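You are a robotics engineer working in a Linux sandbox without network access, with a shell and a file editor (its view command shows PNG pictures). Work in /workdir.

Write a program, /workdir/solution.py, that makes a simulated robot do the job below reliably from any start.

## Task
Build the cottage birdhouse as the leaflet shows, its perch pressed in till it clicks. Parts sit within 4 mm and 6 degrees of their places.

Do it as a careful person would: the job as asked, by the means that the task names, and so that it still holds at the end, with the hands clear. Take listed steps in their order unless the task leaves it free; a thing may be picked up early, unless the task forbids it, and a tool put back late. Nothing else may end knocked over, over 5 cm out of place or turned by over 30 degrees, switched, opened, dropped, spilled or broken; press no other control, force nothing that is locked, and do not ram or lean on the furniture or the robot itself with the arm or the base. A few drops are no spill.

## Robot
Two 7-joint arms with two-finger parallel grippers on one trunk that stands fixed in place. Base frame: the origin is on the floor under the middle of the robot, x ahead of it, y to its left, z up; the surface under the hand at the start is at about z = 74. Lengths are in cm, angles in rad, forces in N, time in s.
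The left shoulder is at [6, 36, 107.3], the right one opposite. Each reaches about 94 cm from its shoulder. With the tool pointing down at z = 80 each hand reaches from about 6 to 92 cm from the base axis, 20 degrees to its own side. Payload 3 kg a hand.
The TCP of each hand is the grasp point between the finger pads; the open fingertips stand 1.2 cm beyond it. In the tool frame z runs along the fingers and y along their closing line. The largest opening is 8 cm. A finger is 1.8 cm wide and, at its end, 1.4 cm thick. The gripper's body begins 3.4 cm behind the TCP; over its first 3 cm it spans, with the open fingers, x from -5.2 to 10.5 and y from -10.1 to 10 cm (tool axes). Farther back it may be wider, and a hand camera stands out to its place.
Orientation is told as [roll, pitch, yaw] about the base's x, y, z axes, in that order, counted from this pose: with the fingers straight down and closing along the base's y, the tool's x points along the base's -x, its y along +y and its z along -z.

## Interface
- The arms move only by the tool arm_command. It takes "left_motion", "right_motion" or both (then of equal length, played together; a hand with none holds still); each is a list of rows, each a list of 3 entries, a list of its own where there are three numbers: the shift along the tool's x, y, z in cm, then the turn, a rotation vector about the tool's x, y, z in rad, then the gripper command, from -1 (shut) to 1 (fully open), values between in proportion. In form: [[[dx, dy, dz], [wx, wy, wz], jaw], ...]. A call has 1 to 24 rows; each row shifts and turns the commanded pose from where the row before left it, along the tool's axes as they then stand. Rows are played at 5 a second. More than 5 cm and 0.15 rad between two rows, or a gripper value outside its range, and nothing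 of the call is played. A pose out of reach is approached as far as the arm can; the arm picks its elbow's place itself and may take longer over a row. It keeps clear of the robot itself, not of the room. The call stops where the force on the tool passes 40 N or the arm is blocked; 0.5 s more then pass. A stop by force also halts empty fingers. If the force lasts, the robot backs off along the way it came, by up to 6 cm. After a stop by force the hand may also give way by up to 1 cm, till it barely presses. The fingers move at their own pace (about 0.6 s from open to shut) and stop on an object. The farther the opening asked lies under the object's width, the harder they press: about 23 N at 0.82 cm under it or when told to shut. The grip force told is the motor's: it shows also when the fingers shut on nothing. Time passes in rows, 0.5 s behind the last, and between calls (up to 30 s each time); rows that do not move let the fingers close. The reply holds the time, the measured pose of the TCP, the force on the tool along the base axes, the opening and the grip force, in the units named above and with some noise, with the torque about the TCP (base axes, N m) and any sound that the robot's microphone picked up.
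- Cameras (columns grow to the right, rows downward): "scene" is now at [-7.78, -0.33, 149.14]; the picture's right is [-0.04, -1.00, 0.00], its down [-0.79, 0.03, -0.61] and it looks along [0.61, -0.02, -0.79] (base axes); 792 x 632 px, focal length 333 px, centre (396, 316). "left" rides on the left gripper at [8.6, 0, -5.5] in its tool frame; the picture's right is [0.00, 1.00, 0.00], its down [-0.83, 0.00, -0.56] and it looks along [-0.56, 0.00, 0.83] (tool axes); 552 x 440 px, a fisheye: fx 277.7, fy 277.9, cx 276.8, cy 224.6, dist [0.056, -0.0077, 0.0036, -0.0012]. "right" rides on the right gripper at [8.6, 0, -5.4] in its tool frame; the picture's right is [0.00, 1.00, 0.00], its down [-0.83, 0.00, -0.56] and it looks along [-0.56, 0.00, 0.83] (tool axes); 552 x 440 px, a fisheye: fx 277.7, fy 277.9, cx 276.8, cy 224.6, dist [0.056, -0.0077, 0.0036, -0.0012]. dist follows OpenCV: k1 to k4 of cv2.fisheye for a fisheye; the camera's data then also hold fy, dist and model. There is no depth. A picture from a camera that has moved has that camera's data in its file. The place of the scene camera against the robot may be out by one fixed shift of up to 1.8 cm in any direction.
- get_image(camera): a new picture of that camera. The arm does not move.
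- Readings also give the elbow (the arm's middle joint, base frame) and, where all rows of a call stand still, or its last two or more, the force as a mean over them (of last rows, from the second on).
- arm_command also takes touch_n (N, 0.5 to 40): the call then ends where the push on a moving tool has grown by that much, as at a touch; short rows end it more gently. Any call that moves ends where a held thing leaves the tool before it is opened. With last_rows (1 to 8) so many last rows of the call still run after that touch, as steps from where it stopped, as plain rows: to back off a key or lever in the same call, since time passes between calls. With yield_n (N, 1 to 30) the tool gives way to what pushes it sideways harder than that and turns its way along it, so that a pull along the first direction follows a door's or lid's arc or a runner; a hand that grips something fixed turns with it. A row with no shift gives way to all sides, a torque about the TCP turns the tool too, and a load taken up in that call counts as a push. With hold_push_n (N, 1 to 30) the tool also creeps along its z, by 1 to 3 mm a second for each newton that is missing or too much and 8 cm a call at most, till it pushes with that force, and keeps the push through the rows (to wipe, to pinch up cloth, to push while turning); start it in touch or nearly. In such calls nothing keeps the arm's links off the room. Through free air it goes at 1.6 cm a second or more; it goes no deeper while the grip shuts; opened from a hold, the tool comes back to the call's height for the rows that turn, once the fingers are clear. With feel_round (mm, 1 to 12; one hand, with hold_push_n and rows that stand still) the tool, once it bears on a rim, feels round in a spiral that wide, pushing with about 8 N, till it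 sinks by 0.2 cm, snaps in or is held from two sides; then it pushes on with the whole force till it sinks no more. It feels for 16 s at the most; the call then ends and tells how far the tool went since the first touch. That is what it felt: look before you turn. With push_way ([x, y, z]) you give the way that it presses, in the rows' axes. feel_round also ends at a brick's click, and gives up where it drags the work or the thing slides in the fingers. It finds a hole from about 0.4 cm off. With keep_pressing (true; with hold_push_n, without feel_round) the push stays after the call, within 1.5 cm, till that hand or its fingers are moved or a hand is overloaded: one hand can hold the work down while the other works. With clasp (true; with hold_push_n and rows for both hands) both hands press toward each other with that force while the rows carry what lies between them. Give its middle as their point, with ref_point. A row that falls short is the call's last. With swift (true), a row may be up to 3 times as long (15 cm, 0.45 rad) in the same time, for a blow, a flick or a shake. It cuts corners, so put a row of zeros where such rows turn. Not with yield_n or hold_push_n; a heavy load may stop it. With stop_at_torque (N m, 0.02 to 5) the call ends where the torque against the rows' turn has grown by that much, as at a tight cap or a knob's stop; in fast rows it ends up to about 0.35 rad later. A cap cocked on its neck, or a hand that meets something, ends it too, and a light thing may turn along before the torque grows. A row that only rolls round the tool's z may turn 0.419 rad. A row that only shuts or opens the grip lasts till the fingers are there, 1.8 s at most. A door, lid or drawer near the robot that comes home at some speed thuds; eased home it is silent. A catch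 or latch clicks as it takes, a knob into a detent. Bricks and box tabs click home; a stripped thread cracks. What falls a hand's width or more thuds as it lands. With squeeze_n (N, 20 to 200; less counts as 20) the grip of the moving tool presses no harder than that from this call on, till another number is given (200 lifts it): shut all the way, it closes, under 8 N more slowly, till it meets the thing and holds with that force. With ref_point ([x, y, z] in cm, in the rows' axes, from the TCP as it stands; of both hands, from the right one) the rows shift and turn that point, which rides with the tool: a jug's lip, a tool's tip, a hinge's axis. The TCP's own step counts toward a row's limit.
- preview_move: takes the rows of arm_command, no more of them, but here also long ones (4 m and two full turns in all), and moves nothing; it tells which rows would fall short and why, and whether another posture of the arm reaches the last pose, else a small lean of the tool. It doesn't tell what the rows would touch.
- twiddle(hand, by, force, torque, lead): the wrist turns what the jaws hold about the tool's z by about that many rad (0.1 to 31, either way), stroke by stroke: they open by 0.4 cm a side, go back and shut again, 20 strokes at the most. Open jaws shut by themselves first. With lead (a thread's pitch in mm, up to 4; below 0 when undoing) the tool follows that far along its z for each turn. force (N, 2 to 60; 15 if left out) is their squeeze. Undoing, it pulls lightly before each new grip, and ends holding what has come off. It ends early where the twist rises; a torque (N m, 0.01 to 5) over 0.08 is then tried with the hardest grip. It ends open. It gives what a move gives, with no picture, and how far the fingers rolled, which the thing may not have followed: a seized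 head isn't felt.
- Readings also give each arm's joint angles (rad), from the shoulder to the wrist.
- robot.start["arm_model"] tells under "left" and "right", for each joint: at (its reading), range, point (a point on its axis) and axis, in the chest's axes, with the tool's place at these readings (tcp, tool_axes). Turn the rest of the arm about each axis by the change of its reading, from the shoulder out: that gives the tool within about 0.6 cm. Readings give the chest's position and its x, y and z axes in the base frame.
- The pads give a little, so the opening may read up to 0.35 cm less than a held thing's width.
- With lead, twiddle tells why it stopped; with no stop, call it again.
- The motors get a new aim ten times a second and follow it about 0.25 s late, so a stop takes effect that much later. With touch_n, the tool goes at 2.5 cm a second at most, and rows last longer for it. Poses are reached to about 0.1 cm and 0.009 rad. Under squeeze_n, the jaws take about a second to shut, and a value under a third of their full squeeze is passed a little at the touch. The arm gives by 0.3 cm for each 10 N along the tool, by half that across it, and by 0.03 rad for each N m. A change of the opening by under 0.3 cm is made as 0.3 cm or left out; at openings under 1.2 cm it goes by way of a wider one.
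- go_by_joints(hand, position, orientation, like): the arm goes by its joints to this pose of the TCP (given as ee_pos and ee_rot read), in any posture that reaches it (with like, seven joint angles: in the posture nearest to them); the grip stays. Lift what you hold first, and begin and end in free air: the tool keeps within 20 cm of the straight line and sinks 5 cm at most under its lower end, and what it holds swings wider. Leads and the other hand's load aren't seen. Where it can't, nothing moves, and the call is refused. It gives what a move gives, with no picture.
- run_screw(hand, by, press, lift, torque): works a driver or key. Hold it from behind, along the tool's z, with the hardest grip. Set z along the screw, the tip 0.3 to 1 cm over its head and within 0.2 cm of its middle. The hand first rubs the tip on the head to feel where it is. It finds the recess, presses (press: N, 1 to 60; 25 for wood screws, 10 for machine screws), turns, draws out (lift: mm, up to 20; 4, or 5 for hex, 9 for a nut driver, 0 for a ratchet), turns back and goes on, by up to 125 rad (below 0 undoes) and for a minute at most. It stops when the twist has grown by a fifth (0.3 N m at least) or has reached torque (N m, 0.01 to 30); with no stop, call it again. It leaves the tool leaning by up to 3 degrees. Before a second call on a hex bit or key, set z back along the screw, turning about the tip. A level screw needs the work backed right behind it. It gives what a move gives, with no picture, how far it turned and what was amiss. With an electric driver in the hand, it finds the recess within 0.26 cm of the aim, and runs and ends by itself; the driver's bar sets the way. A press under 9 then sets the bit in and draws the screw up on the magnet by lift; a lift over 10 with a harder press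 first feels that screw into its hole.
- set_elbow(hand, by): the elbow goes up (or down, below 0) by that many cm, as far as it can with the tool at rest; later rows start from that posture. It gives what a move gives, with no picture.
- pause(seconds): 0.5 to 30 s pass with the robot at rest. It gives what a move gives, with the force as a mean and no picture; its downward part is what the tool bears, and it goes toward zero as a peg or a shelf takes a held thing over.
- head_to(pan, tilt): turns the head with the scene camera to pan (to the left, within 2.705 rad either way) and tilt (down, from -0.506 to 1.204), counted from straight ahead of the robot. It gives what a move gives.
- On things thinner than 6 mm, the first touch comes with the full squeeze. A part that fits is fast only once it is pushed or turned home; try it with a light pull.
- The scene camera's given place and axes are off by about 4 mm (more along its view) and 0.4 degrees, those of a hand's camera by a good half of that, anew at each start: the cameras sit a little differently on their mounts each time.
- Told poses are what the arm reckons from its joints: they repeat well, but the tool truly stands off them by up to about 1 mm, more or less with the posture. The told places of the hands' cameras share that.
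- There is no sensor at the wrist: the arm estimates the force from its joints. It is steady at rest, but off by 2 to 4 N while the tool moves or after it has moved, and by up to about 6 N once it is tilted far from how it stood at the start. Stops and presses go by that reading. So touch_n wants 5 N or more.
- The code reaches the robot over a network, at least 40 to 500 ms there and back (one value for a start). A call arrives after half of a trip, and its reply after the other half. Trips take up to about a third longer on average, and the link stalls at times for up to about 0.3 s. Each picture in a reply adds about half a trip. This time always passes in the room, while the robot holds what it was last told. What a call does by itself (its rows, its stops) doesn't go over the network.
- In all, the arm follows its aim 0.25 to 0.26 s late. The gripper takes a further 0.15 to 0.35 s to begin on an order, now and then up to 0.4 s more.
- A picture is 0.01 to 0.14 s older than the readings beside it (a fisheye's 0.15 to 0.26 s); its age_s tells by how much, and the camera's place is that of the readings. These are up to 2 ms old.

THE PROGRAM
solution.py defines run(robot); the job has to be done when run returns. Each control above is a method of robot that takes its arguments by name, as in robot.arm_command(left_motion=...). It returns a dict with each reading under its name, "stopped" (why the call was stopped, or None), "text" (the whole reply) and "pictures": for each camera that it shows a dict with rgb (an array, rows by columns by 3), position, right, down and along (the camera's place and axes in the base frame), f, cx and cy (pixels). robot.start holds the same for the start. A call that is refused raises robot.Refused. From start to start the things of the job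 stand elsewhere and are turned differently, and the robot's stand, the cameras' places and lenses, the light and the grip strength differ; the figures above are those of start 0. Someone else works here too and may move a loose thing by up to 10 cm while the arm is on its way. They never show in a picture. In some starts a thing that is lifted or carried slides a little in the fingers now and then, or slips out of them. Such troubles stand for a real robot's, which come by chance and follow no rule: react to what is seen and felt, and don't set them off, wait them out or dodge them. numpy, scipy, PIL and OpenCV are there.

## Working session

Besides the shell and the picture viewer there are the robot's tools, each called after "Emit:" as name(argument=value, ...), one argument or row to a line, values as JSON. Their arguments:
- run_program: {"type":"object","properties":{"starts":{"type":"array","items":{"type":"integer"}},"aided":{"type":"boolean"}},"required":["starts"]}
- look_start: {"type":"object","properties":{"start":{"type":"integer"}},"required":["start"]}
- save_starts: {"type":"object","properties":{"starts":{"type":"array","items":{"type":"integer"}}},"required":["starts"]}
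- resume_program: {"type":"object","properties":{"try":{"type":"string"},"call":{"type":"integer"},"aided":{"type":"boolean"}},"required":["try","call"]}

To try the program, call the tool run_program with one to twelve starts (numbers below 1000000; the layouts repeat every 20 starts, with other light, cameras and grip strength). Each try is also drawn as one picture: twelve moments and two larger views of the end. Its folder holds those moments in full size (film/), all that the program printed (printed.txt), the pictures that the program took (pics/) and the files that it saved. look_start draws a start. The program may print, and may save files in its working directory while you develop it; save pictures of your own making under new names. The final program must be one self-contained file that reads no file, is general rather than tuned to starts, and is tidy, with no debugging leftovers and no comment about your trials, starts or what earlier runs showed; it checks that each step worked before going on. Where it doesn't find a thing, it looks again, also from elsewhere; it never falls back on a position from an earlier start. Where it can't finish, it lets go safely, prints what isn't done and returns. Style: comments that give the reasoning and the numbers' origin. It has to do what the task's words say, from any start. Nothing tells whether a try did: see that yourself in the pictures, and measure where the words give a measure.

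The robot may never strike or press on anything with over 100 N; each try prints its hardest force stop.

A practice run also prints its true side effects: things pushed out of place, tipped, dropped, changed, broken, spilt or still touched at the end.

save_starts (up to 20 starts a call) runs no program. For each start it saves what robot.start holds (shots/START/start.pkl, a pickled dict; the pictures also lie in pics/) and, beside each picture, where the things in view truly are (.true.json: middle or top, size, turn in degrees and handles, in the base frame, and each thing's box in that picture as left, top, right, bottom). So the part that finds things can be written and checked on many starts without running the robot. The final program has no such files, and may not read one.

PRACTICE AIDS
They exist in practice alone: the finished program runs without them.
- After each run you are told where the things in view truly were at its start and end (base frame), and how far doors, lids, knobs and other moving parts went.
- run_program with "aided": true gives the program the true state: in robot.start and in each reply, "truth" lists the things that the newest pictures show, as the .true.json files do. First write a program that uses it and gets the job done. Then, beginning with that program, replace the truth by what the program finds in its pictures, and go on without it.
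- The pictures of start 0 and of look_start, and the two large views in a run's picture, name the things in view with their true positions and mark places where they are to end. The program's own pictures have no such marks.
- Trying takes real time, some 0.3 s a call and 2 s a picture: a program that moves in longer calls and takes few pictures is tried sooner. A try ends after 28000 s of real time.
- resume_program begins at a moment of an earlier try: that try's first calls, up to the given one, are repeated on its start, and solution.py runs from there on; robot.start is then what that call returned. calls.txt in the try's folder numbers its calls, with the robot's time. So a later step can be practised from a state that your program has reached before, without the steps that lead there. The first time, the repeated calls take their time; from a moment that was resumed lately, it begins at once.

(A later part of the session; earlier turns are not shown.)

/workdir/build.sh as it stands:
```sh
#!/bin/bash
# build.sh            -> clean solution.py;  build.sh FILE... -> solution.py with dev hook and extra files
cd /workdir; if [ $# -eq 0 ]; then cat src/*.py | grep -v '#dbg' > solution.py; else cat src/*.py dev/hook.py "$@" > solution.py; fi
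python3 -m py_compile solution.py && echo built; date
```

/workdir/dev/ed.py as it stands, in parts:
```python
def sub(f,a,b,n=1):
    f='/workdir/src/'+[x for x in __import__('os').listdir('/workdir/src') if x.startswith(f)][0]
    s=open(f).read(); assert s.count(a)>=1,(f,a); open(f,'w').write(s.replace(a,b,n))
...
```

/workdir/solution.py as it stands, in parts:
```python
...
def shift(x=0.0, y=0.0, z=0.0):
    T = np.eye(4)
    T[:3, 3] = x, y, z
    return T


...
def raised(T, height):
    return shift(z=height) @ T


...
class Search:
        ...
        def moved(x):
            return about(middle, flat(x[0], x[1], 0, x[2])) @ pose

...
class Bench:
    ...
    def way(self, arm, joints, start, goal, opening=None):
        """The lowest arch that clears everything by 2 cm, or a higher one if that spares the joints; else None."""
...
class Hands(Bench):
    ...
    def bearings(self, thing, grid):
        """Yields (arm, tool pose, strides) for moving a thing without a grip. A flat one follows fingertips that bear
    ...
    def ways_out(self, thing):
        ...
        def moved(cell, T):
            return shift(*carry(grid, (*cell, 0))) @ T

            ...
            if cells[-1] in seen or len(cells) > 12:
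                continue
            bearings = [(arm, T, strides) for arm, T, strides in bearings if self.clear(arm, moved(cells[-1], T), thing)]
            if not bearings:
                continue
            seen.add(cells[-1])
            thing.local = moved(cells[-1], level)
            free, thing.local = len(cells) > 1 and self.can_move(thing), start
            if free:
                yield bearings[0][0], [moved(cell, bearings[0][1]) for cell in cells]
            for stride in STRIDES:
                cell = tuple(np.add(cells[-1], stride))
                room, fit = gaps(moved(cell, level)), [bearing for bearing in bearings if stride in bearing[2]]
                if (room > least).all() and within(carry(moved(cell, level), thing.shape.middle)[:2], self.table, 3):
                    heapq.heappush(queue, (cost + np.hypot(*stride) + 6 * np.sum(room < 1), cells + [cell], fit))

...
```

```bash
cd /workdir && cat src/80_job.py
```

```text
# --------------------------------------------------------------------------------------------------------- the job

# A step of the leaflet: the hand that does it, the part, its seat on the base, and how far it goes down into that.
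# From the front a held fence looks 0.7 mm farther off than it is, so it is aimed that much to the rear.
Step = collections.namedtuple('Step', 'side shape seat depth')
ENTRANCE_SEAT, ROOF_SEAT = flat(0, -2.5, 0), HOUSE @ shift(z=PEAK + ROOF_THICK)
STEPS = [Step('right', CAKE, raised(CAKE_HOLE, -WELL), WELL), Step('right', PLUG, raised(HOUSE, -WELL), WELL),
         *[Step('left', POST, socket, TENON) for socket in SOCKETS], Step('left', GABLE, flat(0, 7.5, 0), POST_TOP),
         *[Step('left', WINDOW, flat(x, 2.5, 0, 90 * DEG), POST_TOP) for x in (5.5, -5.5)],
         Step('left', ENTRANCE, ENTRANCE_SEAT, POST_TOP), Step('right', PERCH, ENTRANCE_SEAT @ BOSS, PERCH_TENON),
         *[Step('right', FENCE, slot @ shift(0, 0.07, -SLOT_DEPTH), SLOT_DEPTH) for slot in SLOTS],
         Step('right', ROOF, ROOF_SEAT, 1.6), Step('right', FINCH, ROOF_SEAT, PEG)]
WALLS = (GABLE, WINDOW, ENTRANCE)
# While the perch is pressed in, the open fingers of the other hand stand behind the rear posts, at about its height. That
# hand leans away from the gable, and less so where the arm would not reach. It comes down from HOVER.
BACKINGS = [tool_at((0, 10.0, 8.5), 90 * DEG, lean * DEG) for lean in (20, 12)]
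HOVER = shift(0, 1.0, 7)


class Job(Hands):
    """The steps of the leaflet."""

    clicked = False                          # whether the perch was heard to click
    taken = None                             # the part that was last picked up for its seat, and not just to be moved

    def loose(self, shape):
        return [thing for thing in self.every(shape) if thing.holder is not self.base]

    def targets(self, task):
        """Where a step's part may go, and from which side. The finch goes in whichever way round suits the arm."""
        turns = ANY_TURN if task.shape is FINCH else [np.eye(4)]
        return [self.base.pose @ task.seat @ T for T in turns], -self.base.pose[:3, 1] if task.shape is PERCH else Z

    def fits(self, thing, pose, room, spared=()):
        """Would the thing lie on the table at this pose, with that much room round it?"""
        return within(carry(pose, thing.shape.corners)[:, :2], self.table, 2.5) and all(
            gap(thing.shape, pose, other.shape, other.pose, room) >= room
            for other in self.things if other is not thing and other not in spared and other.holder not in spared)

    def backing(self, arm, strain=2.4):
        """The pose, in the base's frame, in which that arm can back the house; None if there is none."""
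        for T, limit in zip(BACKINGS, (1.2, strain)):
            tool, way = self.base.pose @ T, self.way(arm, arm.homes[0], arm.lookout, self.base.pose @ HOVER @ T, 8)
            if way and way.strain < limit and arm.posture(tool) is not None and min(
                    self.room(arm, tool, 8, self.riders(self.base)), self.arm_room(arm, arm.posture(tool))) > 1.5:
                return T
        return None

    def able(self, task, thing):
        """Yields each arm that can get a step's part to its seat, the handier first, with the grasps that allow it."""
        targets, way = self.targets(task)
        for arm in sorted(self.arms, key=lambda arm: arm.side != task.side):
            if task.shape is not PERCH or self.backing(self.partner(arm)) is not None:
                grasps = [grasp for grasp in task.shape.grasps
                          if any(any(self.options(arm, thing, target, grasp, way)) for target in targets)]
                if grasps:
                    yield arm, grasps

    def rehearse(self, site, under):
        """Goes through the job in thought, with the base at `site` and the parts that lie `under` it gone. Returns the
        small parts that would have to be moved, or None if the hands would lack room."""
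        before, everything = [(thing, thing.local, thing.holder) for thing in self.things], self.things
        moves = set(under)
        self.base.local, self.things = site, [thing for thing in everything if thing not in under]
        try:
            for task in STEPS:
                things = [t for t in everything if t.shape is task.shape and t.holder is not self.base]
                thing = next((t for arm, grasps in self.able(task, things[0]) for t in things
                              if t in under or self.can_take(arm, t, grasps)), None)
                if thing is None:
                    thing = things[0]
                    if task.shape not in SMALL or not any(self.able(task, thing)):
                        _DBG['why'] = task.shape.name, any(self.able(task, things[0]))  #dbg
                        return None
                    moves.add(thing)
                thing.local, thing.holder = task.seat, self.base
                self.things += [thing] * (thing not in self.things)
            return moves
        finally:
            self.things = everything
            for thing, local, holder in before:
                thing.local, thing.holder = local, holder

    def choose_site(self):
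        """The perch goes in from the front, so the base has to face the robot, where both arms reach well: that is
        round x = 53, y = -1. Returns the site and the parts that have to be moved first."""
        here = levelled(BASE, self.base.pose)
        sites = [here] + [flat(x, y, here[2, 3], yaw * DEG) for x in range(45, 68, 2) for y in range(-25, 14, 2)
                          for yaw in range(-180, 1, 15)]
        small = [thing for thing in self.things if thing.shape in SMALL]
        movable = [thing for thing in small if self.can_move(thing)]
        on_top = [thing for thing in small if gap(BASE, here, thing.shape, thing.pose, 0.2) < 0.2]
        ranked = []
        for site in sites:
            x, y, askew = *site[:2, 3], abs(wrap(yaw_of(site) + 90 * DEG))
            if askew < 91 * DEG and self.fits(self.base, site, 1.5, small):
                ranked.append((((x - 53) / 5) ** 2 + abs(y + 1) / 5 + askew / (15 * DEG) + (site is not here), site))
        best, cost = None, np.inf
        for price, site in sorted(ranked, key=lambda r: r[0]):
            # Moving a part aside counts as much as 10 cm off the best place. A near thing is not worth more thought.
            under = [t for t in small if gap(BASE, site, t.shape, t.pose, 1.5) < 1.5 or t in on_top]
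            if price + 2 * len(under) < cost - 1 and set(under) <= set(movable):
                moves = set()
                # The base will not stand exactly there, so a site at the edge of what can be done is a poor one.
                for x, y in [(0, 0), *itertools.product((-0.7, 0.7), repeat=2)]:
                    if price + 2 * len(moves) < cost:
                        more = self.rehearse(shift(x, y) @ site, under)
                        price += 0 if more is not None else 4 if x else np.inf
                        moves |= more or set()
                if price + 2 * len(moves) < cost:
                    best, cost = (site, [thing for thing in movable if thing in moves]), price + 2 * len(moves)
        if best is None:
            raise Trouble('there is no room for the house')
        return best

    def spots(self, thing, rest, site, holds, takers=()):
        """Yields poses in which a part would rest in nobody's way, and be easy to take with the house at `site`: for the
        nearer arm, or the nearer of the `takers`. It has to get there in one of the `holds`: an arm and a grasp."""
        shape, house = thing.shape, Thing(HOUSE_SPACE, site)
        holds = [(arm, grasp) for arm, grasp in holds if from_above(shape, rest, grasp)]
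        if not holds:
            return
        # What counts there is a grip for the job, or else one that can tip it onto a better side.
        better = list(itertools.takewhile(lambda T: T is not rest, shape.rests + shape.falls))
        tipping = [g for g in shape.handles if any(from_above(shape, T, g) for T in better)]
        grasps = next(filter(None, ([g for g in kind if from_above(shape, rest, g)]
                                    for kind in (shape.grasps, tipping, [grasp for _, grasp in holds]))))
        headings = np.array([heading(tool) for grasp in grasps for tool in from_above(shape, rest, grasp)])
        centred, now = shift(*-carry(rest, shape.middle)[:2]) @ rest, yaw_of(thing.pose @ inv(rest))
        # It is best not carried far, and turned so that the hand can come with little turn of its wrist.
        places = sorted(itertools.product(range(36, 76, 3), range(-75, 76, 3), np.arange(8) * 45 * DEG),
                        key=lambda p: np.hypot(*(p[:2] - thing.middle[:2])) / 10 + abs(wrap(p[2] - now)) / 2 +
                        min(wrap(headings + p[2]) ** 2))
        large = [other for other in self.things if other.shape not in SMALL] + [house]
        # If it can be helped, it leaves room for the hand round the other small parts, too.
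        for (room, elbow_room, limit), (x, y, yaw) in itertools.product(((3.0, 8.0, 3), (2.0, 4.0, 9)), places):
            pose, arm = flat(x, y, 0, yaw) @ centred, self.nearest(y, takers)[0]
            self.things.append(house)
            good = self.fits(thing, pose, room) and self.fits(thing, pose, elbow_room, large) and any(
                cost < limit for grasp in grasps for cost, _ in self.options(arm, thing, pose, grasp))
            self.things.remove(house)
            if good and any(any(self.options(arm, thing, pose, grasp)) for arm, grasp in holds):
                yield pose

    def set_aside(self, thing, site, takers=(), good=lambda pose: True):
        """Lays a part down elsewhere, in a pose that is `good`, on the best of its sides that it can be tipped onto."""
        shape = thing.shape
        self.park_both()
        holds = [(arm, grasp) for arm in self.arms for grasp in shape.handles or shape.grasps
                 if self.can_take(arm, thing, [grasp])]
        if not holds:
            return self.slide(thing)
        for rest in shape.rests + shape.falls:
            with contextlib.suppress(OutOfReach):
                spots = filter(good, self.spots(thing, rest, site, holds, takers))
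                return self.move(thing, list(itertools.islice(spots, 8)))
        raise OutOfReach(f'there is no way to move the {thing.name}')

    def put_back(self, arm):
        """Sets the held thing down where it lay, or else on a free spot."""
        thing = arm.load
        grasp = Grasp(inv(thing.local), arm.width, arm.width + 1.0)
        spots = (pose for rest in thing.shape.rests + thing.shape.falls
                 for pose in self.spots(thing, rest, self.base.pose, [(arm, grasp)]))
        for pose in itertools.chain([] if leans(thing.shape, thing.origin) else [thing.origin], spots):
            for _, tool in self.options(arm, thing, pose, grasp):
                return self.lay_down(arm, tool @ thing.local)
        raise Trouble(f'there is nowhere to put the {thing.name} down')

    def stand_back(self):
        self.park_both()
        self.watch()

    def place_base(self):
        self.stand_back()
        site, blocking = self.choose_site()
        dbg('site', site[:2, 3], round(yaw_of(site) / DEG), [t.name for t in blocking])  #dbg
        for thing in blocking:
            self.set_aside(thing, site)
            self.stand_back()
        for _ in range(4):
            distance, angle = apart(self.base.pose, site)
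            if distance < 0.8 and angle < 4 * DEG:
                return
            try:
                self.move(self.base, [site])
            except OutOfReach:               # the wrist can't do a half turn in one go; the base is square enough for two
                self.move(self.base, [site @ T for T in QUARTER_TURNS[1::2]])
        raise Trouble('the base does not get to its place')

    def unblock(self, task, thing):
        """If another loose part leaves the hand no room at a step's part or at its seat, that is laid elsewhere."""
        def frees(other, pose):
            before, other.local = other.local, pose
            result = any(self.able(task, thing)) and self.can_move(thing)
            other.local = before
            return result

        for other in self.things:
            if other.shape.grasps and not other.holder and other not in (thing, self.base):
                if frees(other, raised(other.pose, 100)) and not frees(other, other.pose):
                    return self.set_aside(other, self.base.pose, good=functools.partial(frees, other))
        raise OutOfReach(f'there is no way to take the {thing.name}')

    def take(self, task):
        """Picks up a part for a step, and returns the arm that holds it."""
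        targets, way = self.targets(task)
        self.taken = None
        for attempt in range(5):
            self.stand_back()
            # A part that has got out of its rack may be in the way, so it goes first.
            things = [thing for thing in self.loose(task.shape) if not thing.holder] or self.loose(task.shape)
            able, choices = dict(self.able(task, things[0])), []
            for arm, grasps in able.items():
                for thing in things:
                    plan = self.plan(arm, thing, targets, grasps, way)
                    if plan:
                        choices.append((plan.cost + 4 * (arm.side != task.side), arm, thing, grasps))
                        break
            # A loose part that can't be taken as it lies, or at which the hand has failed twice, is laid elsewhere. In
            # that way one arm may also pass it to the other.
            failures = sum(np.linalg.norm(T[:3, 3] - things[0].middle) < 5 for T in self.failures)
            if able and not things[0].holder and (not choices or failures > 1 and attempt == 0):
                with contextlib.suppress(OutOfReach):
                    self.set_aside(things[0], self.base.pose, able)
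                    continue
            if choices:
                _, arm, self.taken, grasps = min(choices, key=lambda choice: choice[0])
                self.fetch(arm, self.taken, targets, grasps, way)
                return arm
            self.unblock(task, things[0])
        raise OutOfReach(f'the {task.shape.name} does not get to where it can be taken')

    def fit(self, task):
        """Does one step of the leaflet."""
        def seat_for(pose):
            return min((task.seat @ T for T in ANY_TURN), key=lambda T: apart(self.base.pose @ T, pose)[1])

        for thing in self.loose(task.shape):                       # a part may have dropped right into its seat
            if not thing.holder and apart(thing.pose, self.base.pose @ task.seat)[0] < 0.35 and thing.pose[2, 2] > 0.995:
                thing.seat = seat_for(thing.pose)
                return thing.put(thing.pose, self.base)
        arm = next((arm for arm in self.arms if arm.load), None) or self.take(task)
        thing, seat = arm.load, seat_for(arm.load.goal)
        self.park(self.partner(arm))
        if task.shape is PERCH:
            self.press_perch(arm)
        else:
            self.insert(arm, seat, task.depth, self.every(ROOF) if task.shape is FINCH else [
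                post for post in self.every(POST) if task.depth == POST_TOP and apart(post.seat, seat)[0] < 6])
        self.check_seat(arm, thing, seat)

    def press_perch(self, arm):
        """The house slides at 8 N and the perch takes up to 25 N, so the other hand stands behind the house."""
        helper, wall = self.partner(arm), self.every(ENTRANCE)[0]
        out = -self.base.pose[:3, 1]
        self.travel(arm, shift(*(4 * out)) @ wall.pose @ BOSS @ inv(arm.load.local))
        self.sight(arm, [wall])
        backing, out = self.backing(helper, 3.6), -self.base.pose[:3, 1]
        backing = BACKINGS[-1] if backing is None else backing     # it may yet get there out of another posture
        self.travel(helper, self.base.pose @ HOVER @ backing, 8)
        try:
            helper.go(self.base.pose @ shift(0, 1.0, 0) @ backing, 0.6, touch_n=7)
            helper.go(self.base.pose @ backing, 0.3)
            clicks = arm.clicks
            self.enter_boss(arm, wall, out)
            # Steps of 2 mm add up to 3 N each; the robot would stop by itself at 40 N. If nine do not bring the click,
            # the perch is jammed and would only slide through the fingers, so it is worked round in its hole.
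            rest = arm.reading('force') @ out - 7
            for k in range(1, 21):
                if arm.clicks > clicks:
                    break
                if k % 10 and arm.reading('force') @ out - rest < 32:
                    arm.glide(shift(*(-0.2 * out)) @ arm.aim, 0.2)
                else:
                    arm.feel_round(-out, 30)
                dbg('press', arm.pose[:3, 3], arm.reading('force'), arm.reply[helper.side + '_force'], arm.opening)  #dbg
            self.clicked = arm.clicks > clicks
            arm.glide(shift(*((0.3 if self.clicked else 3) * out)) @ arm.pose, 0.2)
            if not self.clicked:
                raise Trouble('the perch does not click')
            self.release(arm, out, 3)
        finally:
            helper.glide(shift(*(-1.0 * out)) @ helper.aim, 0.5)
            helper.glide(helper.lifted(helper.aim, helper.aim[2, 3] + 9), 2.0)
            self.park(helper)

    def enter_boss(self, arm, wall, out):
        """Brings the perch's tenon into its hole, as far as it goes with a light push."""
        perch, start, clicks = arm.load, PERCH_TENON + 0.3, arm.clicks
        arm.settle(shift(*(start * out)) @ wall.pose @ BOSS @ inv(perch.local))
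        for attempt, (z, x) in enumerate(NUDGES[1:]):
            self.line_up(arm, lambda: wall.pose @ BOSS @ shift(x, 0, z), (0, PERCH_TENON, 0), start, out, [wall])
            before = arm.aim
            if arm.feel(-out, start + 0.3, 0.1, 7) > 0.6 and attempt % 3 == 2:
                arm.feel_round(-out, 9)
            if arm.clicks > clicks:
                return
            # The house may have slid, so the picture has to tell how far the tenon is in.
            self.follow_base(arm.look())
            dbg('perch', (inv(wall.pose @ BOSS) @ perch.pose)[:3, 3], arm.reading('force'))  #dbg
            if (inv(wall.pose @ BOSS) @ perch.pose)[1, 3] > -0.4:
                return
            arm.glide(before, 0.4)
        arm.go(shift(*(2 * out)) @ arm.aim, 1.0)
        raise Trouble('the perch does not find its hole')

    def turn_finch(self):
        """Turns the finch on its peg till it sits across the ridge as in the leaflet."""
        finch = self.every(FINCH)[0]
        for _ in range(3):
            if finch.holder is not self.base:
                self.fit(STEPS[-1])
            if abs(yaw_of(finch.local)) < 3 * DEG:
                return
            target = upright(self.base.pose @ shift(*finch.local[:3, 3]), finch.pose)
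            arm = next((arm for arm in (self.right, self.left) if self.plan(arm, finch, [target], FINCH_TWIST)), None)
            if arm is None:
                raise OutOfReach('there is no way to turn the finch')
            self.park(self.partner(arm))
            self.seize(arm, finch, [target], FINCH_TWIST)
            goal = about(arm.aim[:3, 3], turn(Z, yaw_of(self.base.pose) - yaw_of(finch.pose))) @ arm.aim
            arch = arm.arch(arm.joints, arm.aim, goal, 0)
            try:
                for T in arch.path[1:] if arch else ():
                    arm.go(T, 2.0)
            finally:
                self.release(arm)
            self.check_seat(arm, finch, ROOF_SEAT @ turn(Z, yaw_of(finch.local)))
        raise Trouble('the finch does not turn')

    def steps(self):
        counts = collections.Counter()
        steps = [('survey', self.survey), ('base', self.place_base)]
        for task in STEPS:
            counts[task.shape] += 1
            number = str(counts[task.shape]) if sum(s.shape is task.shape for s in STEPS) > 1 else ''
            steps.append((f'{task.shape.name} {number}'.strip(), functools.partial(self.fit, task)))
        return steps + [('turn of the finch', self.turn_finch)]

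    def recover(self, afresh):
        """Gets the hands off whatever they may touch, and finds what has been lost. A part that was only being moved is
        put back. To begin `afresh`, so is one on its way to its seat; but not a wall, which might topple."""
        for arm in self.arms:
            if not arm.load and arm.jaw == -1:
                arm.grip(arm.width + 1.0)
            if arm.pose[2, 3] < TABLE + 30:
                arm.glide(arm.lifted(arm.aim, arm.aim[2, 3] + 6), 1.0, touch_n=10)
        with contextlib.suppress(Lost):
            self.watch()
        try:
            for thing in self.things:
                if thing.lost:
                    self.seek(thing)
        finally:                             # if the search has failed, the next one then has both hands for it
            for arm in self.arms:
                if arm.load and (arm.load is not self.taken or afresh and arm.load.shape not in WALLS):
                    self.failures.append(arm.load.goal @ inv(arm.load.local))
                    self.put_back(arm)

    def attempt(self, name, action, tries=7):
        """Tries a step till it has worked. Tells whether it has."""
        for k in range(tries):
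            try:
                if k:
                    self.recover(k % 3 == 0)
                action()
                return True
            except Exception as error:       # whatever it is, the hands have to be brought to a safe end
                isinstance(error, (Trouble, self.robot.Refused)) or dbg(__import__('traceback').format_exc())  #dbg
                print(f'{name}: {error}')
        return False

    def retire(self, arm):
        """Takes a hand out of the way; what it still holds goes back to where it came from."""
        if arm.load:
            self.put_back(arm)
        self.park(arm)

    def let_go(self, arm):
        """The last resort: lowers what a hand holds till it rests on something, and opens there."""
        if arm.load:
            arm.feel(-Z, arm.pose[2, 3] - TABLE, 0.5, 7)
            self.release(arm)
        self.park(arm)

    def work(self, steps):
        """Each step builds on those before it, so the work ends at the first that can't be done."""
        undone = [name for name, _ in itertools.dropwhile(lambda step: self.attempt(*step), steps)]
        for arm in self.arms:
            any(self.attempt(f'{arm.side} hand', functools.partial(end, arm), 2) for end in (self.retire, self.let_go))
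        if not self.clicked and 'perch' not in undone:
            undone.append('the click of the perch')
        print('Not done: ' + ', '.join(undone) if undone else 'The birdhouse is built.')


def run(robot):
    job = Job(robot)
    job.work(job.steps())
```

```bash
cd /workdir && cat src/30_vision.py src/40_find.py; cat dev/ed.py; cat dev/dry.sh
```

```text
# ------------------------------------------------------------------------------------------------------- pictures

class View:
    """One picture with its camera."""

    def __init__(self, picture):
        self.rgb = picture['rgb'].astype(np.float32)
        self.light = (self.rgb / self.rgb.mean()) ** 2.2           # only in linear light does blur leave edges in place
        self.focal = np.array([picture['f'], picture.get('fy', picture['f'])])
        self.centre = np.array([picture['cx'], picture['cy']]) - 0.5   # told from the first pixel's corner
        self.dist = picture['dist'] if picture.get('model') == 'fisheye' else None
        self.pose = frame(picture['position'], [picture[k] for k in ('right', 'down', 'along')])
        self.screens = []                    # (shape, pose) of what rides with the camera and blocks its view
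        self.arm = self.tool = self.search = None
        self.channels = {}

    def pixels(self, points):
        """Where points, given in the camera's frame, fall in the picture."""
        xy, z = points[..., :2], points[..., 2:]
        if self.dist is None:
            return self.centre + self.focal * xy / np.maximum(z, 1e-3)
        r = np.linalg.norm(xy, axis=-1, keepdims=True) + 1e-9
        angle = np.minimum(np.arctan2(r, z), 1.5)
        return self.centre + self.focal * xy / r * angle * np.polyval([*self.dist[::-1], 1.0], angle ** 2)

    def project(self, points):
        return self.pixels(carry(inv(self.pose), points))

    def sight(self, uv):
        """The direction, in the room, in which a pixel looks."""
        xy = (uv - self.centre) / self.focal
        if self.dist is not None:
            r = angle = np.linalg.norm(xy) + 1e-9
            for _ in range(5):
                angle = r / np.polyval([*self.dist[::-1], 1.0], angle ** 2)
            xy = xy / r * np.tan(min(angle, 1.5))
        return self.pose[:3, :3] @ unit(np.array([*xy, 1.0]))

    def shows(self, uv):
        """Which pixels lie in the picture? A fisheye's corners are black beyond 1.07 rad from its axis."""
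        size, margin = np.array(self.rgb.shape[1::-1]), 3
        inside = ((uv >= margin) & (uv < size - 1 - margin)).all(axis=-1)
        if self.dist is not None:
            inside &= np.linalg.norm((uv - self.centre) / self.focal, axis=-1) < 1.1
        return inside

    def channel(self, name):
        if name not in self.channels:
            mixes = {'R': (1, 0, 0), 'G': (0, 1, 0), 'white': (0, 0, 1), 'blue': (-1, 0, 1), 'yellow': (0.5, 0.5, -0.4),
                     'red': (0.6, -1.2, 0), 'warm': (1, -1, 0), 'unblue': (0, 0, -1), 'grey': (0.3, 0.4, 0.3),
                     'dark': (-0.15, -0.2, -0.15)}
            self.channels[name] = self.light @ np.array(mixes[name], np.float32)
        return self.channels[name]


def sample(image, uv):
    """The image's values at a two-dimensional array of pixel places."""
    uv = uv.astype(np.float32)
    return cv2.remap(image, uv[..., 0], uv[..., 1], cv2.INTER_CUBIC, borderMode=cv2.BORDER_REPLICATE)


class Sighting:
    """The edge points of a shape that a view should show, and where the picture has edges near them."""

    def __init__(self, view, shape, in_camera, screens, creases):
        eye = inv(in_camera)[:3, 3]
        sight = eye - shape.points
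        sight /= np.linalg.norm(sight, axis=1, keepdims=True)
        facing1, facing2 = (sight * shape.face1).sum(axis=1), (sight * shape.face2).sum(axis=1)
        is_mark = shape.mark != 0
        outline = (facing1 > 0) != (facing2 > 0)
        crease = (np.minimum(facing1, facing2) > 0.15) & ((shape.face1 * shape.face2).sum(axis=1) < 0.7)
        use = np.where(is_mark, facing1 > 0.2, outline | (crease & creases))
        use &= np.abs((sight * shape.tangent).sum(axis=1)) < 0.97
        uv = view.pixels(carry(in_camera, shape.points))
        use &= view.shows(uv) & (carry(in_camera, shape.points)[:, 2] > 1)
        k = np.flatnonzero(use)
        k = k[~shape.hides(eye, shape.points[k] + 0.03 * sight[k], -0.005)]
        for other, pose in screens:
            to_other = inv(pose) @ view.pose @ in_camera
            k = k[~other.hides(carry(to_other, eye), carry(to_other, shape.points[k]), 0.2)]
        self.view, self.points, self.tones = view, shape.points[k], shape.tones[k]
        self.k = k  #dbg
        ahead = view.pixels(carry(in_camera, self.points + 0.01 * shape.tangent[k])) - uv[k]
        ahead /= np.linalg.norm(ahead, axis=1, keepdims=True)
        outward = np.where(is_mark[k, None], shape.face2[k], shape.face1[k] + shape.face2[k])
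        outward = view.pixels(carry(in_camera, self.points + 0.01 * outward)) - uv[k]
        self.normal = ahead[:, ::-1] * [1, -1]
        self.normal *= np.where((self.normal * outward).sum(axis=1) < 0, -1, 1)[:, None]
        self.sign = np.where(is_mark, shape.mark, outline)[k]      # 0: either side may be the brighter
        self.uv = uv[k]
        # Misses are counted in pixels, but the models are good to 0.4 mm only, which close by is more than one.
        self.grain = np.maximum(0.04 * view.focal[0] / np.linalg.norm(self.points - eye, axis=1), 1.0)[:, None]

    def search(self, reach):
        """Takes for each point the best edge within `reach` pixels across it: strong, near and the right way round."""
        if not len(self.points):
            self.found, self.weight, self.seen = np.zeros(0, bool), np.zeros(0), self.uv
            return
        t = np.arange(-reach - 1.5, reach + 1.51, 0.5)
        line = self.uv[:, None] + t[:, None] * (self.grain * self.normal)[:, None]
        beside = self.normal[:, None, ::-1] * [1, -1]
        drop = np.zeros((len(line), len(t) - 4))
        for tones in np.unique(self.tones):
            for signed in (True, False):
                k = np.flatnonzero((self.tones == tones) & ((self.sign != 0) == signed))
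                for tone in (tones.split() if signed else ['G']) if len(k) else ():
                    image = self.view.channel(tone)
                    profile = np.mean([sample(image, line[k] + s * beside[k]) for s in (-1, 0, 1)], axis=0)
                    change = profile[:, :-4] - profile[:, 4:]
                    drop[k] = np.maximum(drop[k], change * self.sign[k, None] if signed else np.abs(change))
        # A step is judged as the eye and the grain see it, against the brightness round it.
        drop /= 2.2 * np.maximum(sample(self.view.channel('grey'), line).mean(axis=1, keepdims=True), 0.05) ** 0.55
        t, left, middle, right = t[3:-3], drop[:, :-2], drop[:, 1:-1], drop[:, 2:]
        merit = np.minimum(middle, 0.25) * np.exp(-0.5 * (t / reach) ** 2) * ((middle >= left) & (middle > right))
        rows, best = np.arange(len(merit)), merit.argmax(axis=1)
        left, middle, right = left[rows, best], middle[rows, best], right[rows, best]
        offset = t[best] + 0.25 * (right - left) / np.maximum(2 * middle - left - right, 1e-6)
        self.found = merit[rows, best] > 0.025                     # the grain makes steps of about 0.02
        self.weight = self.found * np.clip(middle / 0.15, 0, 1) * np.where(self.sign == 0, 0.5, 1.0)
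        self.seen = self.uv + np.where(self.found, offset, 0.0)[:, None] * self.grain * self.normal

    def misses(self, in_camera):
        return ((self.view.pixels(carry(in_camera, self.points)) - self.seen) * self.normal / self.grain).sum(axis=1)

    def support(self, misses):
        """The share of the edges that the picture bears out to a pixel. A long thing can slide along itself and still
        match most of its points, so each direction counts about alike, however few points it has."""
        weight = 1 / (((self.normal @ self.normal.T) ** 8).sum(axis=1) + 15)
        return np.sum(weight * self.found * (np.abs(misses) < 1.0)) / max(weight.sum(), 1e-9) * min(len(weight) / 20, 1)


def align(subjects, place, spread, reaches):
    """Moves models till their edges lie on the pictures' edges.

    `subjects` lists (view, shape, screens); place(x) gives each shape's pose in its camera for the unknowns x, whose
    likely sizes are `spread`. In each round the edges are sought within the next of the `reaches`, in pixels; creases
    count only in the finest. Returns x and, for each subject, the share of its edges that the picture bears out.
    """
    # Blur and glare make a thing look a little larger or smaller than it is. That is one more unknown for each.
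    n, spread = len(spread), np.r_[spread, [0.4] * len(subjects)]
    x = np.zeros(len(spread))
    for reach in reaches:
        sightings = [Sighting(view, shape, T, screens, reach <= 2)
                     for (view, shape, screens), T in zip(subjects, place(x[:n]))]
        if sum(len(s.points) for s in sightings) < 8:
            return x[:n], np.zeros(len(subjects))
        for s in sightings:
            s.search(reach)
        weight = np.concatenate([s.weight for s in sightings])

        def misses(x):
            return np.concatenate([s.misses(T) + grown * s.sign for s, T, grown in zip(sightings, place(x[:n]), x[n:])])

        miss, start = misses(x), x.copy()
        J = np.column_stack([(misses(x + 1e-4 * e) - miss) / 1e-4 for e in np.eye(len(x))])
        for scale in (0.6, 0.4, 0.25, 0.2, 0.2):
            w = weight / (1 + ((miss + J @ (x - start)) / (scale * reach)) ** 2) ** 2
            # Neighbouring points share their errors, so each counts as if it were good to a whole pixel only.
            x = np.linalg.solve(J.T @ (w[:, None] * J) + np.diag(spread ** -2.0), J.T @ (w * (J @ start - miss)))
    _DBG['align'] = sightings, place(x[:n]), J, w; _DBG['x'] = x  #dbg
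    split = np.split(misses(x), np.cumsum([len(s.points) for s in sightings]))
    return x[:n], np.array([s.support(miss) for s, miss in zip(sightings, split)])


# -------------------------------------------------------------------------------------------------- finding things

# Each colour as ranges of log(red / green), log(blue / green) and log(green), all counted from the table's brown. That
# takes out the light's and the camera's cast. The ranges lie round what the parts show, with room for shade.
COLOURS = {'table': ((-0.16, 0.16), (-0.2, 0.2), (-1.0, 0.7)), 'green': ((-1.3, -0.65), (-0.45, 0.25), (-0.4, 3)),
           'blue': ((-1.4, -0.65), (0.42, 1.4), (-0.4, 3)), 'white': ((-0.66, -0.18), (0.06, 0.8), (0.2, 3)),
           'red': ((0.6, 2.0), (0.1, 1.3), (-2, 1)), 'yellow': ((-0.45, 0.25), (-2.5, -0.65), (-0.3, 3)),
           'seed': ((-0.5, -0.18), (-0.45, 0.17), (0.95, 3)), 'wood': ((-0.13, 0.25), (-0.65, -0.12), (0.2, 1.4)),
           'cork': ((-0.1, 0.33), (-0.85, -0.16), (-1.5, 1.3)),
           'rack': ((-0.08, 0.3), (-0.7, -0.17), (-0.7, 1.4)), 'peat': ((-0.32, -0.03), (0.09, 0.45), (-1.3, -0.15))}


def likeness(logs, colour):
    """For each pixel, from 0 to 1, how well it agrees with a colour."""
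    low, high = np.array(COLOURS[colour], np.float32).T
    return np.clip(0.5 + np.minimum(logs - low, high - logs) / np.float32([0.1, 0.12, 0.3]), 0, 1).min(axis=-1)


class Search:
    """Seeks things in one view by their colours and silhouettes."""

    def __init__(self, view, table=None):
        self.view, self.bounds, self.maps = view, table, {}
        light = cv2.GaussianBlur(view.light, (0, 0), 0.8) + 0.01
        logs = np.log(light / light[..., 1:2])[..., [0, 2, 1]]
        logs[..., 2] = np.log(light[..., 1])
        # The table's brown is the commonest one straight ahead; then its slow changes over the picture are followed.
        uv = view.project(np.mgrid[40:90, -50:50, TABLE:TABLE + 1].reshape(3, -1).T)
        ahead = logs[tuple(uv[view.shows(uv)].astype(int).T[::-1])]
        brown = ahead[(ahead[:, 0] > 0.3) & (ahead[:, 0] < 1.3) & (ahead[:, 1] < -0.3)]
        logs -= np.median(brown, axis=0) if len(brown) else 0
        self.bare = likeness(logs, 'table')
        drift = cv2.blur(logs * self.bare[..., None], (61, 61)) / (cv2.blur(self.bare, (61, 61))[..., None] + 0.02)
        self.logs = logs - drift
        self.open = np.ones(logs.shape[:2], np.uint8)              # the pixels that nothing else accounts for
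        if table is not None:
            rim = carry(shift(*table.mean(axis=0), TABLE), np.column_stack([
                rectangle(*(np.array(TABLE_SIZE) + 3)), np.zeros(4)]))
            rim = np.vstack([along(a, b, 2.0) for a, b in zip(rim, np.roll(rim, -1, axis=0))])
            self.open = cv2.fillPoly(self.open * 0, [view.project(rim).astype(np.int32)], 1)
        self.field = self.open

    def reopen(self, known, anywhere):
        """Leaves the table to the search, or the whole picture, but for what the hand and the known things hide.
        These are given as (shape, pose)."""
        self.open = self.field | anywhere
        for shape, pose in self.view.screens + known:
            self.cover(shape, pose)

    def like(self, colour):
        if colour not in self.maps:
            self.maps[colour] = likeness(self.logs, colour)
        return self.maps[colour]

    def table(self):
        """The table's nearest right and farthest left corner: where a rectangle of its size is most like it."""
        grid = np.stack(np.meshgrid(np.arange(10, 125.0), np.arange(-90, 90.0), [TABLE], indexing='ij'), axis=-1)[:, :, 0]
        like = sample(self.bare, self.view.project(grid)) - 0.3
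        fits = cv2.matchTemplate(like, np.ones(TABLE_SIZE, np.float32), cv2.TM_CCORR)
        corner = grid[np.unravel_index(fits.argmax(), fits.shape)][:2]
        return np.array([corner, corner + TABLE_SIZE])

    def paint(self, image, outlines, value, origin=(0, 0)):
        for uv in outlines:
            cv2.fillConvexPoly(image, cv2.convexHull(np.int32(16 * (uv - origin))), value, cv2.LINE_8, 4)

    def cover(self, shape, pose):
        """Takes a known thing out of the search. Its edges are drawn piece by piece, as a fisheye bends them."""
        free = np.ones_like(self.open)
        for solid in shape.solids:
            points = solid.corners[solid.hull.simplices]
            points = np.concatenate([points, (points + np.roll(points, 1, axis=1)) / 2], axis=1)
            self.paint(free, self.view.project(carry(pose, points)), 0)
        self.open &= cv2.erode(free, np.ones((5, 5), np.uint8))

    def overlap(self, shape, pose):
        """From 0 to 1, how well each of the shape's colours fills its silhouette and keeps within it. A second colour
        lies on top of the first, so it counts as far as the shape is seen from above."""
        above = np.clip((unit(carry(inv(pose), self.view.pose[:3, 3]) - shape.middle)[2] - 0.1) / 0.3, 0, 1)
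        patches = shape.patches if above else shape.patches[:1]
        outlines = [[self.view.project(carry(pose, s)) for s in solids] for _, solids in patches]
        uv = np.vstack([uv for patch in outlines for uv in patch])
        band = int(np.clip(0.15 * np.ptp(uv, axis=0).max(), 3, 8))
        low = np.maximum(uv.min(axis=0) - band, 0).astype(int)
        high = np.minimum(uv.max(axis=0) + band + 1, self.open.shape[::-1]).astype(int)
        if (high - low < 2 * band).any():
            return 0.0
        window = np.s_[low[1]:high[1], low[0]:high[0]]
        labels, shares, weights = np.zeros_like(self.open[window]), [], np.array([1, above][:len(patches)])
        for k, patch in enumerate(outlines):
            self.paint(labels, patch, k + 1, low)
        for k, (colour, _) in enumerate(patches):
            inside, like = np.uint8(labels == k + 1), self.like(colour)[window] * self.open[window]
            near = cv2.dilate(inside, np.ones((2 * band + 1, 2 * band + 1), np.uint8))
            area = (inside * (0.4 + 0.6 * self.open[window])).sum()            # what is hidden counts a little against
            shares.append(2 * (like * inside).sum() / (area + (like * near).sum() + 1))
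        return np.prod(np.power(shares, weights / weights.sum()))

    def vacated(self, shape, pose):
        """Does bare table show where a thing should lie? A shift of 5 cm bares 0.15 to 0.35 of a large silhouette. A
        small one is bared whole, but may blur into the table as it is, so its own colours have to be gone, too."""
        inside = np.zeros_like(self.open)
        self.paint(inside, [self.view.project(carry(pose, solid.corners)) for solid in shape.solids], 1)
        inside = cv2.erode(inside, np.ones((3, 3), np.uint8))
        bare = (inside * self.open * self.like('table')).sum() / (inside.sum() + 10)
        return bare > 0.1 if shape in (BASE, ROOF) else bare > 0.5 and self.overlap(shape, pose) < 0.15

    def seeds(self, shape, rest):
        """Places to start from, under the thickest clusters of each of the shape's colours: (place, pose about it)."""
        size = 0.4 * shape.radius * self.view.focal[0] / (1.2 * (self.view.pose[2, 3] - TABLE))
        for colour, solids in shape.patches:
            middle = carry(rest, np.vstack(solids).mean(axis=0))
            dense = cv2.GaussianBlur(self.like(colour) * self.open, (0, 0), np.clip(size, 1.5, 20))
            rows, columns = np.nonzero((dense == cv2.dilate(dense, np.ones((7, 7)))) & (dense > 0.03))
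            for k in np.argsort(-dense[rows, columns])[:4]:
                sight = self.view.sight(np.array([columns[k], rows[k]]))
                if sight[2] < -0.2:
                    point = self.view.pose[:3, 3] + sight * (middle[2] - self.view.pose[2, 3]) / sight[2]
                    yield point, shift(*-middle) @ rest

    def sharpen(self, shape, pose):
        """Fits the edges of a shape that lies on the table, and of what stands in it. Returns support and pose."""
        parts, middle = [(shape, np.eye(4))] + shape.stock, carry(pose, shape.middle)

        def moved(x):
            return about(middle, flat(x[0], x[1], 0, x[2])) @ pose

        subjects = [(self.view, part, self.view.screens + [(other, pose @ U) for other, U in parts if U is not T])
                    for part, T in parts]
        x, support = align(subjects, lambda x: [inv(self.view.pose) @ moved(x) @ T for _, T in parts],
                           [0.5, 0.5, 0.1], (4, 3, 2))
        return support.mean(), moved(x)


def agreement(shape, searches, place, rest):
    """How well the shape's silhouettes agree with all the views, from 0 to 1."""
    if shape is LEAFLET and np.abs(wrap(yaw_of(place) - shape.yaws)).min() > 10 * DEG:
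        return 0.0
    if searches[0].bounds is not None and not within(carry(place @ rest, shape.corners)[:, :2], searches[0].bounds, -3):
        return 0.0
    return np.sqrt(np.mean([search.overlap(shape, place @ rest) ** 2 for search in searches]))


def climb(shape, searches, place, rest, freedoms):
    """Moves `place` along and about some of its six axes to where the agreement peaks: (agreement, place, rest)."""
    best, axes = agreement(shape, searches, place, rest), np.diag([1.0] * 3 + [1 / shape.radius] * 3)[list(freedoms)]
    # The longest stride is about the pitch of a rack, where the agreement has false peaks.
    for stride in np.array([0.45, 0.16, 0.08, 0.04, 0.45, 0.08, 0.04, 0.02]) * max(shape.radius, 4):
        for _ in range(6):
            better, moved = max(((agreement(shape, searches, place @ step(d), rest), place @ step(d))
                                 for d in stride * np.vstack([axes, -axes])), key=lambda m: m[0])
            if better <= best:
                break
            best, place = better, moved
    return best, place, rest


def candidates(shape, searches, rests, count):
    """Where the shape may lie in one of these ways, the likeliest first: (agreement, place, pose about that place)."""
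    starts = []
    for point, rest in (seed for search in searches for rest in rests for seed in search.seeds(shape, rest)):
        tries = [flat(*point, yaw) for yaw in (shape.yaws if abs(rest[2, 2]) > 0.99 else np.arange(0, 360, 15) * DEG)]
        starts += sorted(((agreement(shape, searches, place, rest), place, rest) for place in tries),
                         key=lambda t: -t[0])[:3]
    return sorted((climb(shape, searches, place, rest, (0, 1, 5))
                   for best, place, rest in sorted(starts, key=lambda t: -t[0])[:count] if best), key=lambda t: -t[0])


def find(shape, searches):
    """The pose in which the shape, lying as it was laid out, best matches all the views; None if it matches none well."""
    for _, place, rest in candidates(shape, searches, shape.rests, 10)[:1]:
        search = max(searches, key=lambda s: s.overlap(shape, place @ rest))
        overlap = search.overlap(shape, place @ rest)
        if overlap < 0.45 or shape is LEAFLET:
            return place @ rest if overlap >= 0.45 else None
        # Some silhouettes hardly change with a quarter or half turn, as the base's and the perch's. The edges decide.
        tries = [place @ rest] + [climb(shape, searches, place @ T, rest, (0, 1, 5))[1] @ rest for T in QUARTER_TURNS[1:]]
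        return max((search.sharpen(shape, T) for T in tries if search.overlap(shape, T) > 0.8 * overlap),
                   key=lambda fit: fit[0])[1]
    return None


def find_fallen(shape, searches):
    """Poses in which a shape may have come to rest after a fall: for each of its sides the best at which it lies on
    the table, the best on the base or a rack, and the one that it reaches from there if it is free to lean."""
    found = [best for rest in shape.rests + shape.falls for height in (0, BLOCK)
             for best in candidates(shape, searches, [raised(rest, height)], 3)[:1]]
    found = sorted(found, key=lambda t: -t[0])[:5]
    found += [climb(shape, searches, place, rest, range(6)) for _, place, rest in found]
    return [place @ rest for best, place, rest in found if best > 0.75 * max(f[0] for f in found)]
def sub(f,a,b,n=1):
    f='/workdir/src/'+[x for x in __import__('os').listdir('/workdir/src') if x.startswith(f)][0]
    s=open(f).read(); assert s.count(a)>=1,(f,a); open(f,'w').write(s.replace(a,b,n))
def cut(f,a,z,b):
    """replace from the start of a up to (not including) z"""
    f='/workdir/src/'+[x for x in __import__('os').listdir('/workdir/src') if x.startswith(f)][0]
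    s=open(f).read(); i=s.index(a); j=len(s) if z is None else s.index(z,i); open(f,'w').write(s[:i]+b+s[j:])
cd /workdir; A=${1:-0}; python3 dev/t8.py $(seq $A $((A+9))) > /tmp/a.txt 2>&1 & python3 dev/t8.py $(seq $((A+10)) $((A+19))) > /tmp/b.txt 2>&1; wait; cat /tmp/a.txt /tmp/b.txt | sed 's/picket //g; s/corner //g; s/there is //g; s/ wall//g; s/site //' | cut -c1-220
```

```bash
cd /workdir && python3 - <<'E'
exec(open('dev/ed.py').read())
sub('70', """            if free:
                yield bearings[0][0], [moved(cell, bearings[0][1]) for cell in cells]
""", """            for arm, T, _ in bearings if free else ():
                if self.way(arm, arm.homes[0], arm.lookout, raised(T, 7), 0):
                    yield arm, [moved(cell, T) for cell in cells]
                    break
""")
E
./build.sh; awk 'length>120 {print NR": "length": "$0}' solution.py
```

```text
built
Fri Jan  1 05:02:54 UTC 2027
274: 121:     if np.linalg.norm(carry(pose, shape.middle) - carry(other_pose, other.middle)) > shape.radius + other.radius + limit:
351: 121: CAKE = Shape('seed cake', stub(1.5), 'yellow warm', [(shift(z=3), ring(1.12), 'white', 1)], turns=ANY_TURN, spacing=0.15)
404: 121:                         for r, n, y0, y1, a, b in ((0.65, 8, -3.8, 0, 0.16, 0), (0.35, 16, -0.1, PERCH_TENON, 0, 0.15))],
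514: 121: FENCE.handles = FENCE.grasps + [grasp for back in (1.8, 1.0) for grasp in handles(FENCE, [(0, 0, 3.0)], [90], 6.0, back)]
742: 122:         grid = np.stack(np.meshgrid(np.arange(10, 125.0), np.arange(-90, 90.0), [TABLE], indexing='ij'), axis=-1)[:, :, 0]
855: 122:     """The pose in which the shape, lying as it was laid out, best matches all the views; None if it matches none well."""
862: 122:         tries = [place @ rest] + [climb(shape, searches, place @ T, rest, (0, 1, 5))[1] @ rest for T in QUARTER_TURNS[1:]]
888: 122:     """An arm's joints. For each small step the robot changes them as little as it can, so its posture can be foreseen."""
915: 121:         """How far the joints are from their stops. With the elbow under 0.65 rad the arm is within 3 mm of stretched."""
986: 121:         # The postures in which it may set out from there: the elbow straight up, or swung in or out by 30 to 50 degrees.
1229: 121:             x, support = align([(scene, BASE, scene.screens)], lambda x: [inv(shift(*x) @ scene.pose) @ pose], [1, 1, 1],
1266: 122:             if view.arm and thing.holder is view.arm:              # its ends show between the pads, so they get no margin
1279: 121:         """Notes if the base has slid, with these parts on it. Its slots then pass for its front edge, and bear out up to
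1307: 122:         """Seeks a thing however it lies. Returns the support of its edges, the agreement of its colours, and its pose."""
1324: 122:         itself. Returns those of them that the picture shows; for that, the thing's edges and colours must reach `bar`."""
1327: 122:         turns = [np.eye(4)] + whole.shape.mistakes * (whole is not self.base)   # of the base, too little is seen for that
1333: 122:         else:                                                      # a silhouette leads from farther off than the edges do
1356: 124:         if whole.shape.stock and thing is not whole:               # a slot's play lets it lean farther than one fit reaches
1374: 121:         A fit that has caught on the wrong edges reaches up to 0.8, so a thing that isn't plain to see is sought once."""
1429: 121:                                                                 (170, 0, 28), (-60, 15, 22), (-90, -10, 28), (0, 0, 23)))
1477: 121:             if arch and (best is None or arch.strain < best.strain - 0.6) and self.room(arm, arch.path[0], opening) > 2 \
1529: 122: # fine as the joint's play. The first number counts along the camera's line of sight, where the measurement is least sure.
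1532: 121: SMALL = (CAKE, PLUG, PERCH, FINCH)           # the round parts, which lie about loose and are easily moved out of the way
1567: 121:             room = min(self.room(arm, shift(*(k * between_pads(way, tool))) @ tool, grasp.opening, [thing, *blocks], 1.5)
1608: 122:         """Takes hold of a thing. Its `goal` is then that one of the targets, or of their equals, which the grip suits."""
1689: 122:         """The best few (arm, tool pose) with the shut fingertips at a point, or so far `back` that they clear a thing."""
1692: 124:             tool = tool_at(point, yaw, lean) @ shift(0.9 * np.sign(lean), 0, -1.2)     # a leaning tip is lowest at its edge
1703: 121:         on its top in all directions. A round one would roll from under them, so it is pushed straight on from behind."""
1716: 121:         """Yields the arm and its tool's poses for each way, the best first, on which a thing can be slid to where it can
1717: 121:         be gripped. The ways run on a grid that is square to the thing. If that leans, it will lie flat once it moves."""
1734: 121:             bearings = [(arm, T, strides) for arm, T, strides in bearings if self.clear(arm, moved(cells[-1], T), thing)]
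1774: 122:         on the wrong ones; it is therefore begun at every 3 mm of the way down, as far as the pads would still hold it."""
1780: 122:         starts = [shift(*slide) @ thing.seat for slide in [0.3 * X, -0.3 * X, *np.outer(np.arange(-0.6, 3.1, 0.3), down)]]
1790: 122:             turned = best([turn(Y, angle) @ slid[1] for angle in (0, 0.12, -0.12, 0.24, -0.24)], TURNED, (14, 9, 5, 3, 2))
1888: 122: # While the perch is pressed in, the open fingers of the other hand stand behind the rear posts, at about its height. That
1990: 121:         """Yields poses in which a part would rest in nobody's way, and be easy to take with the house at `site`: for the
2059: 122:             except OutOfReach:               # the wrist can't do a half turn in one go; the base is square enough for two
2112: 121:             if not thing.holder and apart(thing.pose, self.base.pose @ task.seat)[0] < 0.35 and thing.pose[2, 2] > 0.995:
```

```bash
cd /workdir && python3 - <<'E'
exec(open('dev/ed.py').read())
sub('60', "# a slot's play lets it lean farther than one fit reaches", "# in its slot it may lean farther than one fit reaches")
sub('70', "@ shift(0.9 * np.sign(lean), 0, -1.2)     # a leaning tip is lowest at its edge", "@ shift(0.9 * np.sign(lean), 0, -1.2)   # a leaning tip is lowest at its edge")
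E
./build.sh; awk 'length>122 {print NR": "length": "$0}' solution.py; grep -c "_DBG\|dbg" solution.py; python3 -m pyflakes solution.py 2>&1 | head; bash dev/dry.sh
```

```text
built
0
python3.13: No module named pyflakes
0: [53.  1.] -90 ['finch'] 7s [window 1: right] [fence 1: left] 
1: [55. -3.] -90 ['finch'] 14s [perch: left] [finch: left] 
2: [53. -3.] -90 [] 7s [window 1: right] [perch: left] 
3: [55. -7.] -90 ['finch'] 8s [finch: left] 
4: [53. -1.] -90 ['perch'] 5s 
5: [53. -1.] -90 ['perch'] 9s 
6: [53. -1.] -90 ['perch'] 6s 
7: [55. -1.] -90 ['finch', 'perch'] 6s [finch: left] 
8: [53. -1.] -90 ['finch'] 7s [perch: left] 
9: [57. -3.] -90 [] 8s 
10: [53. -1.] -90 [] 6s 
11: [53. -5.] -90 [] 5s 
12: [53.  3.] -90 ['finch'] 14s 
13: [53. -3.] -90 ['finch', 'perch'] 6s 
14: [53. -5.] -90 ['finch', 'perch'] 14s 
15: [53. -1.] -90 ['finch', 'perch'] 6s jump [finch: left] 
16: [53. -1.] -90 ['perch'] 13s detour 
17: [ 53. -13.] -90 ['finch', 'perch'] 12s 
18: [53. -1.] -90 ['finch', 'perch'] 19s 
19: [53.  1.] -90 [] 8s [perch: left] 
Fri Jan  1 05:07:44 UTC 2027
```

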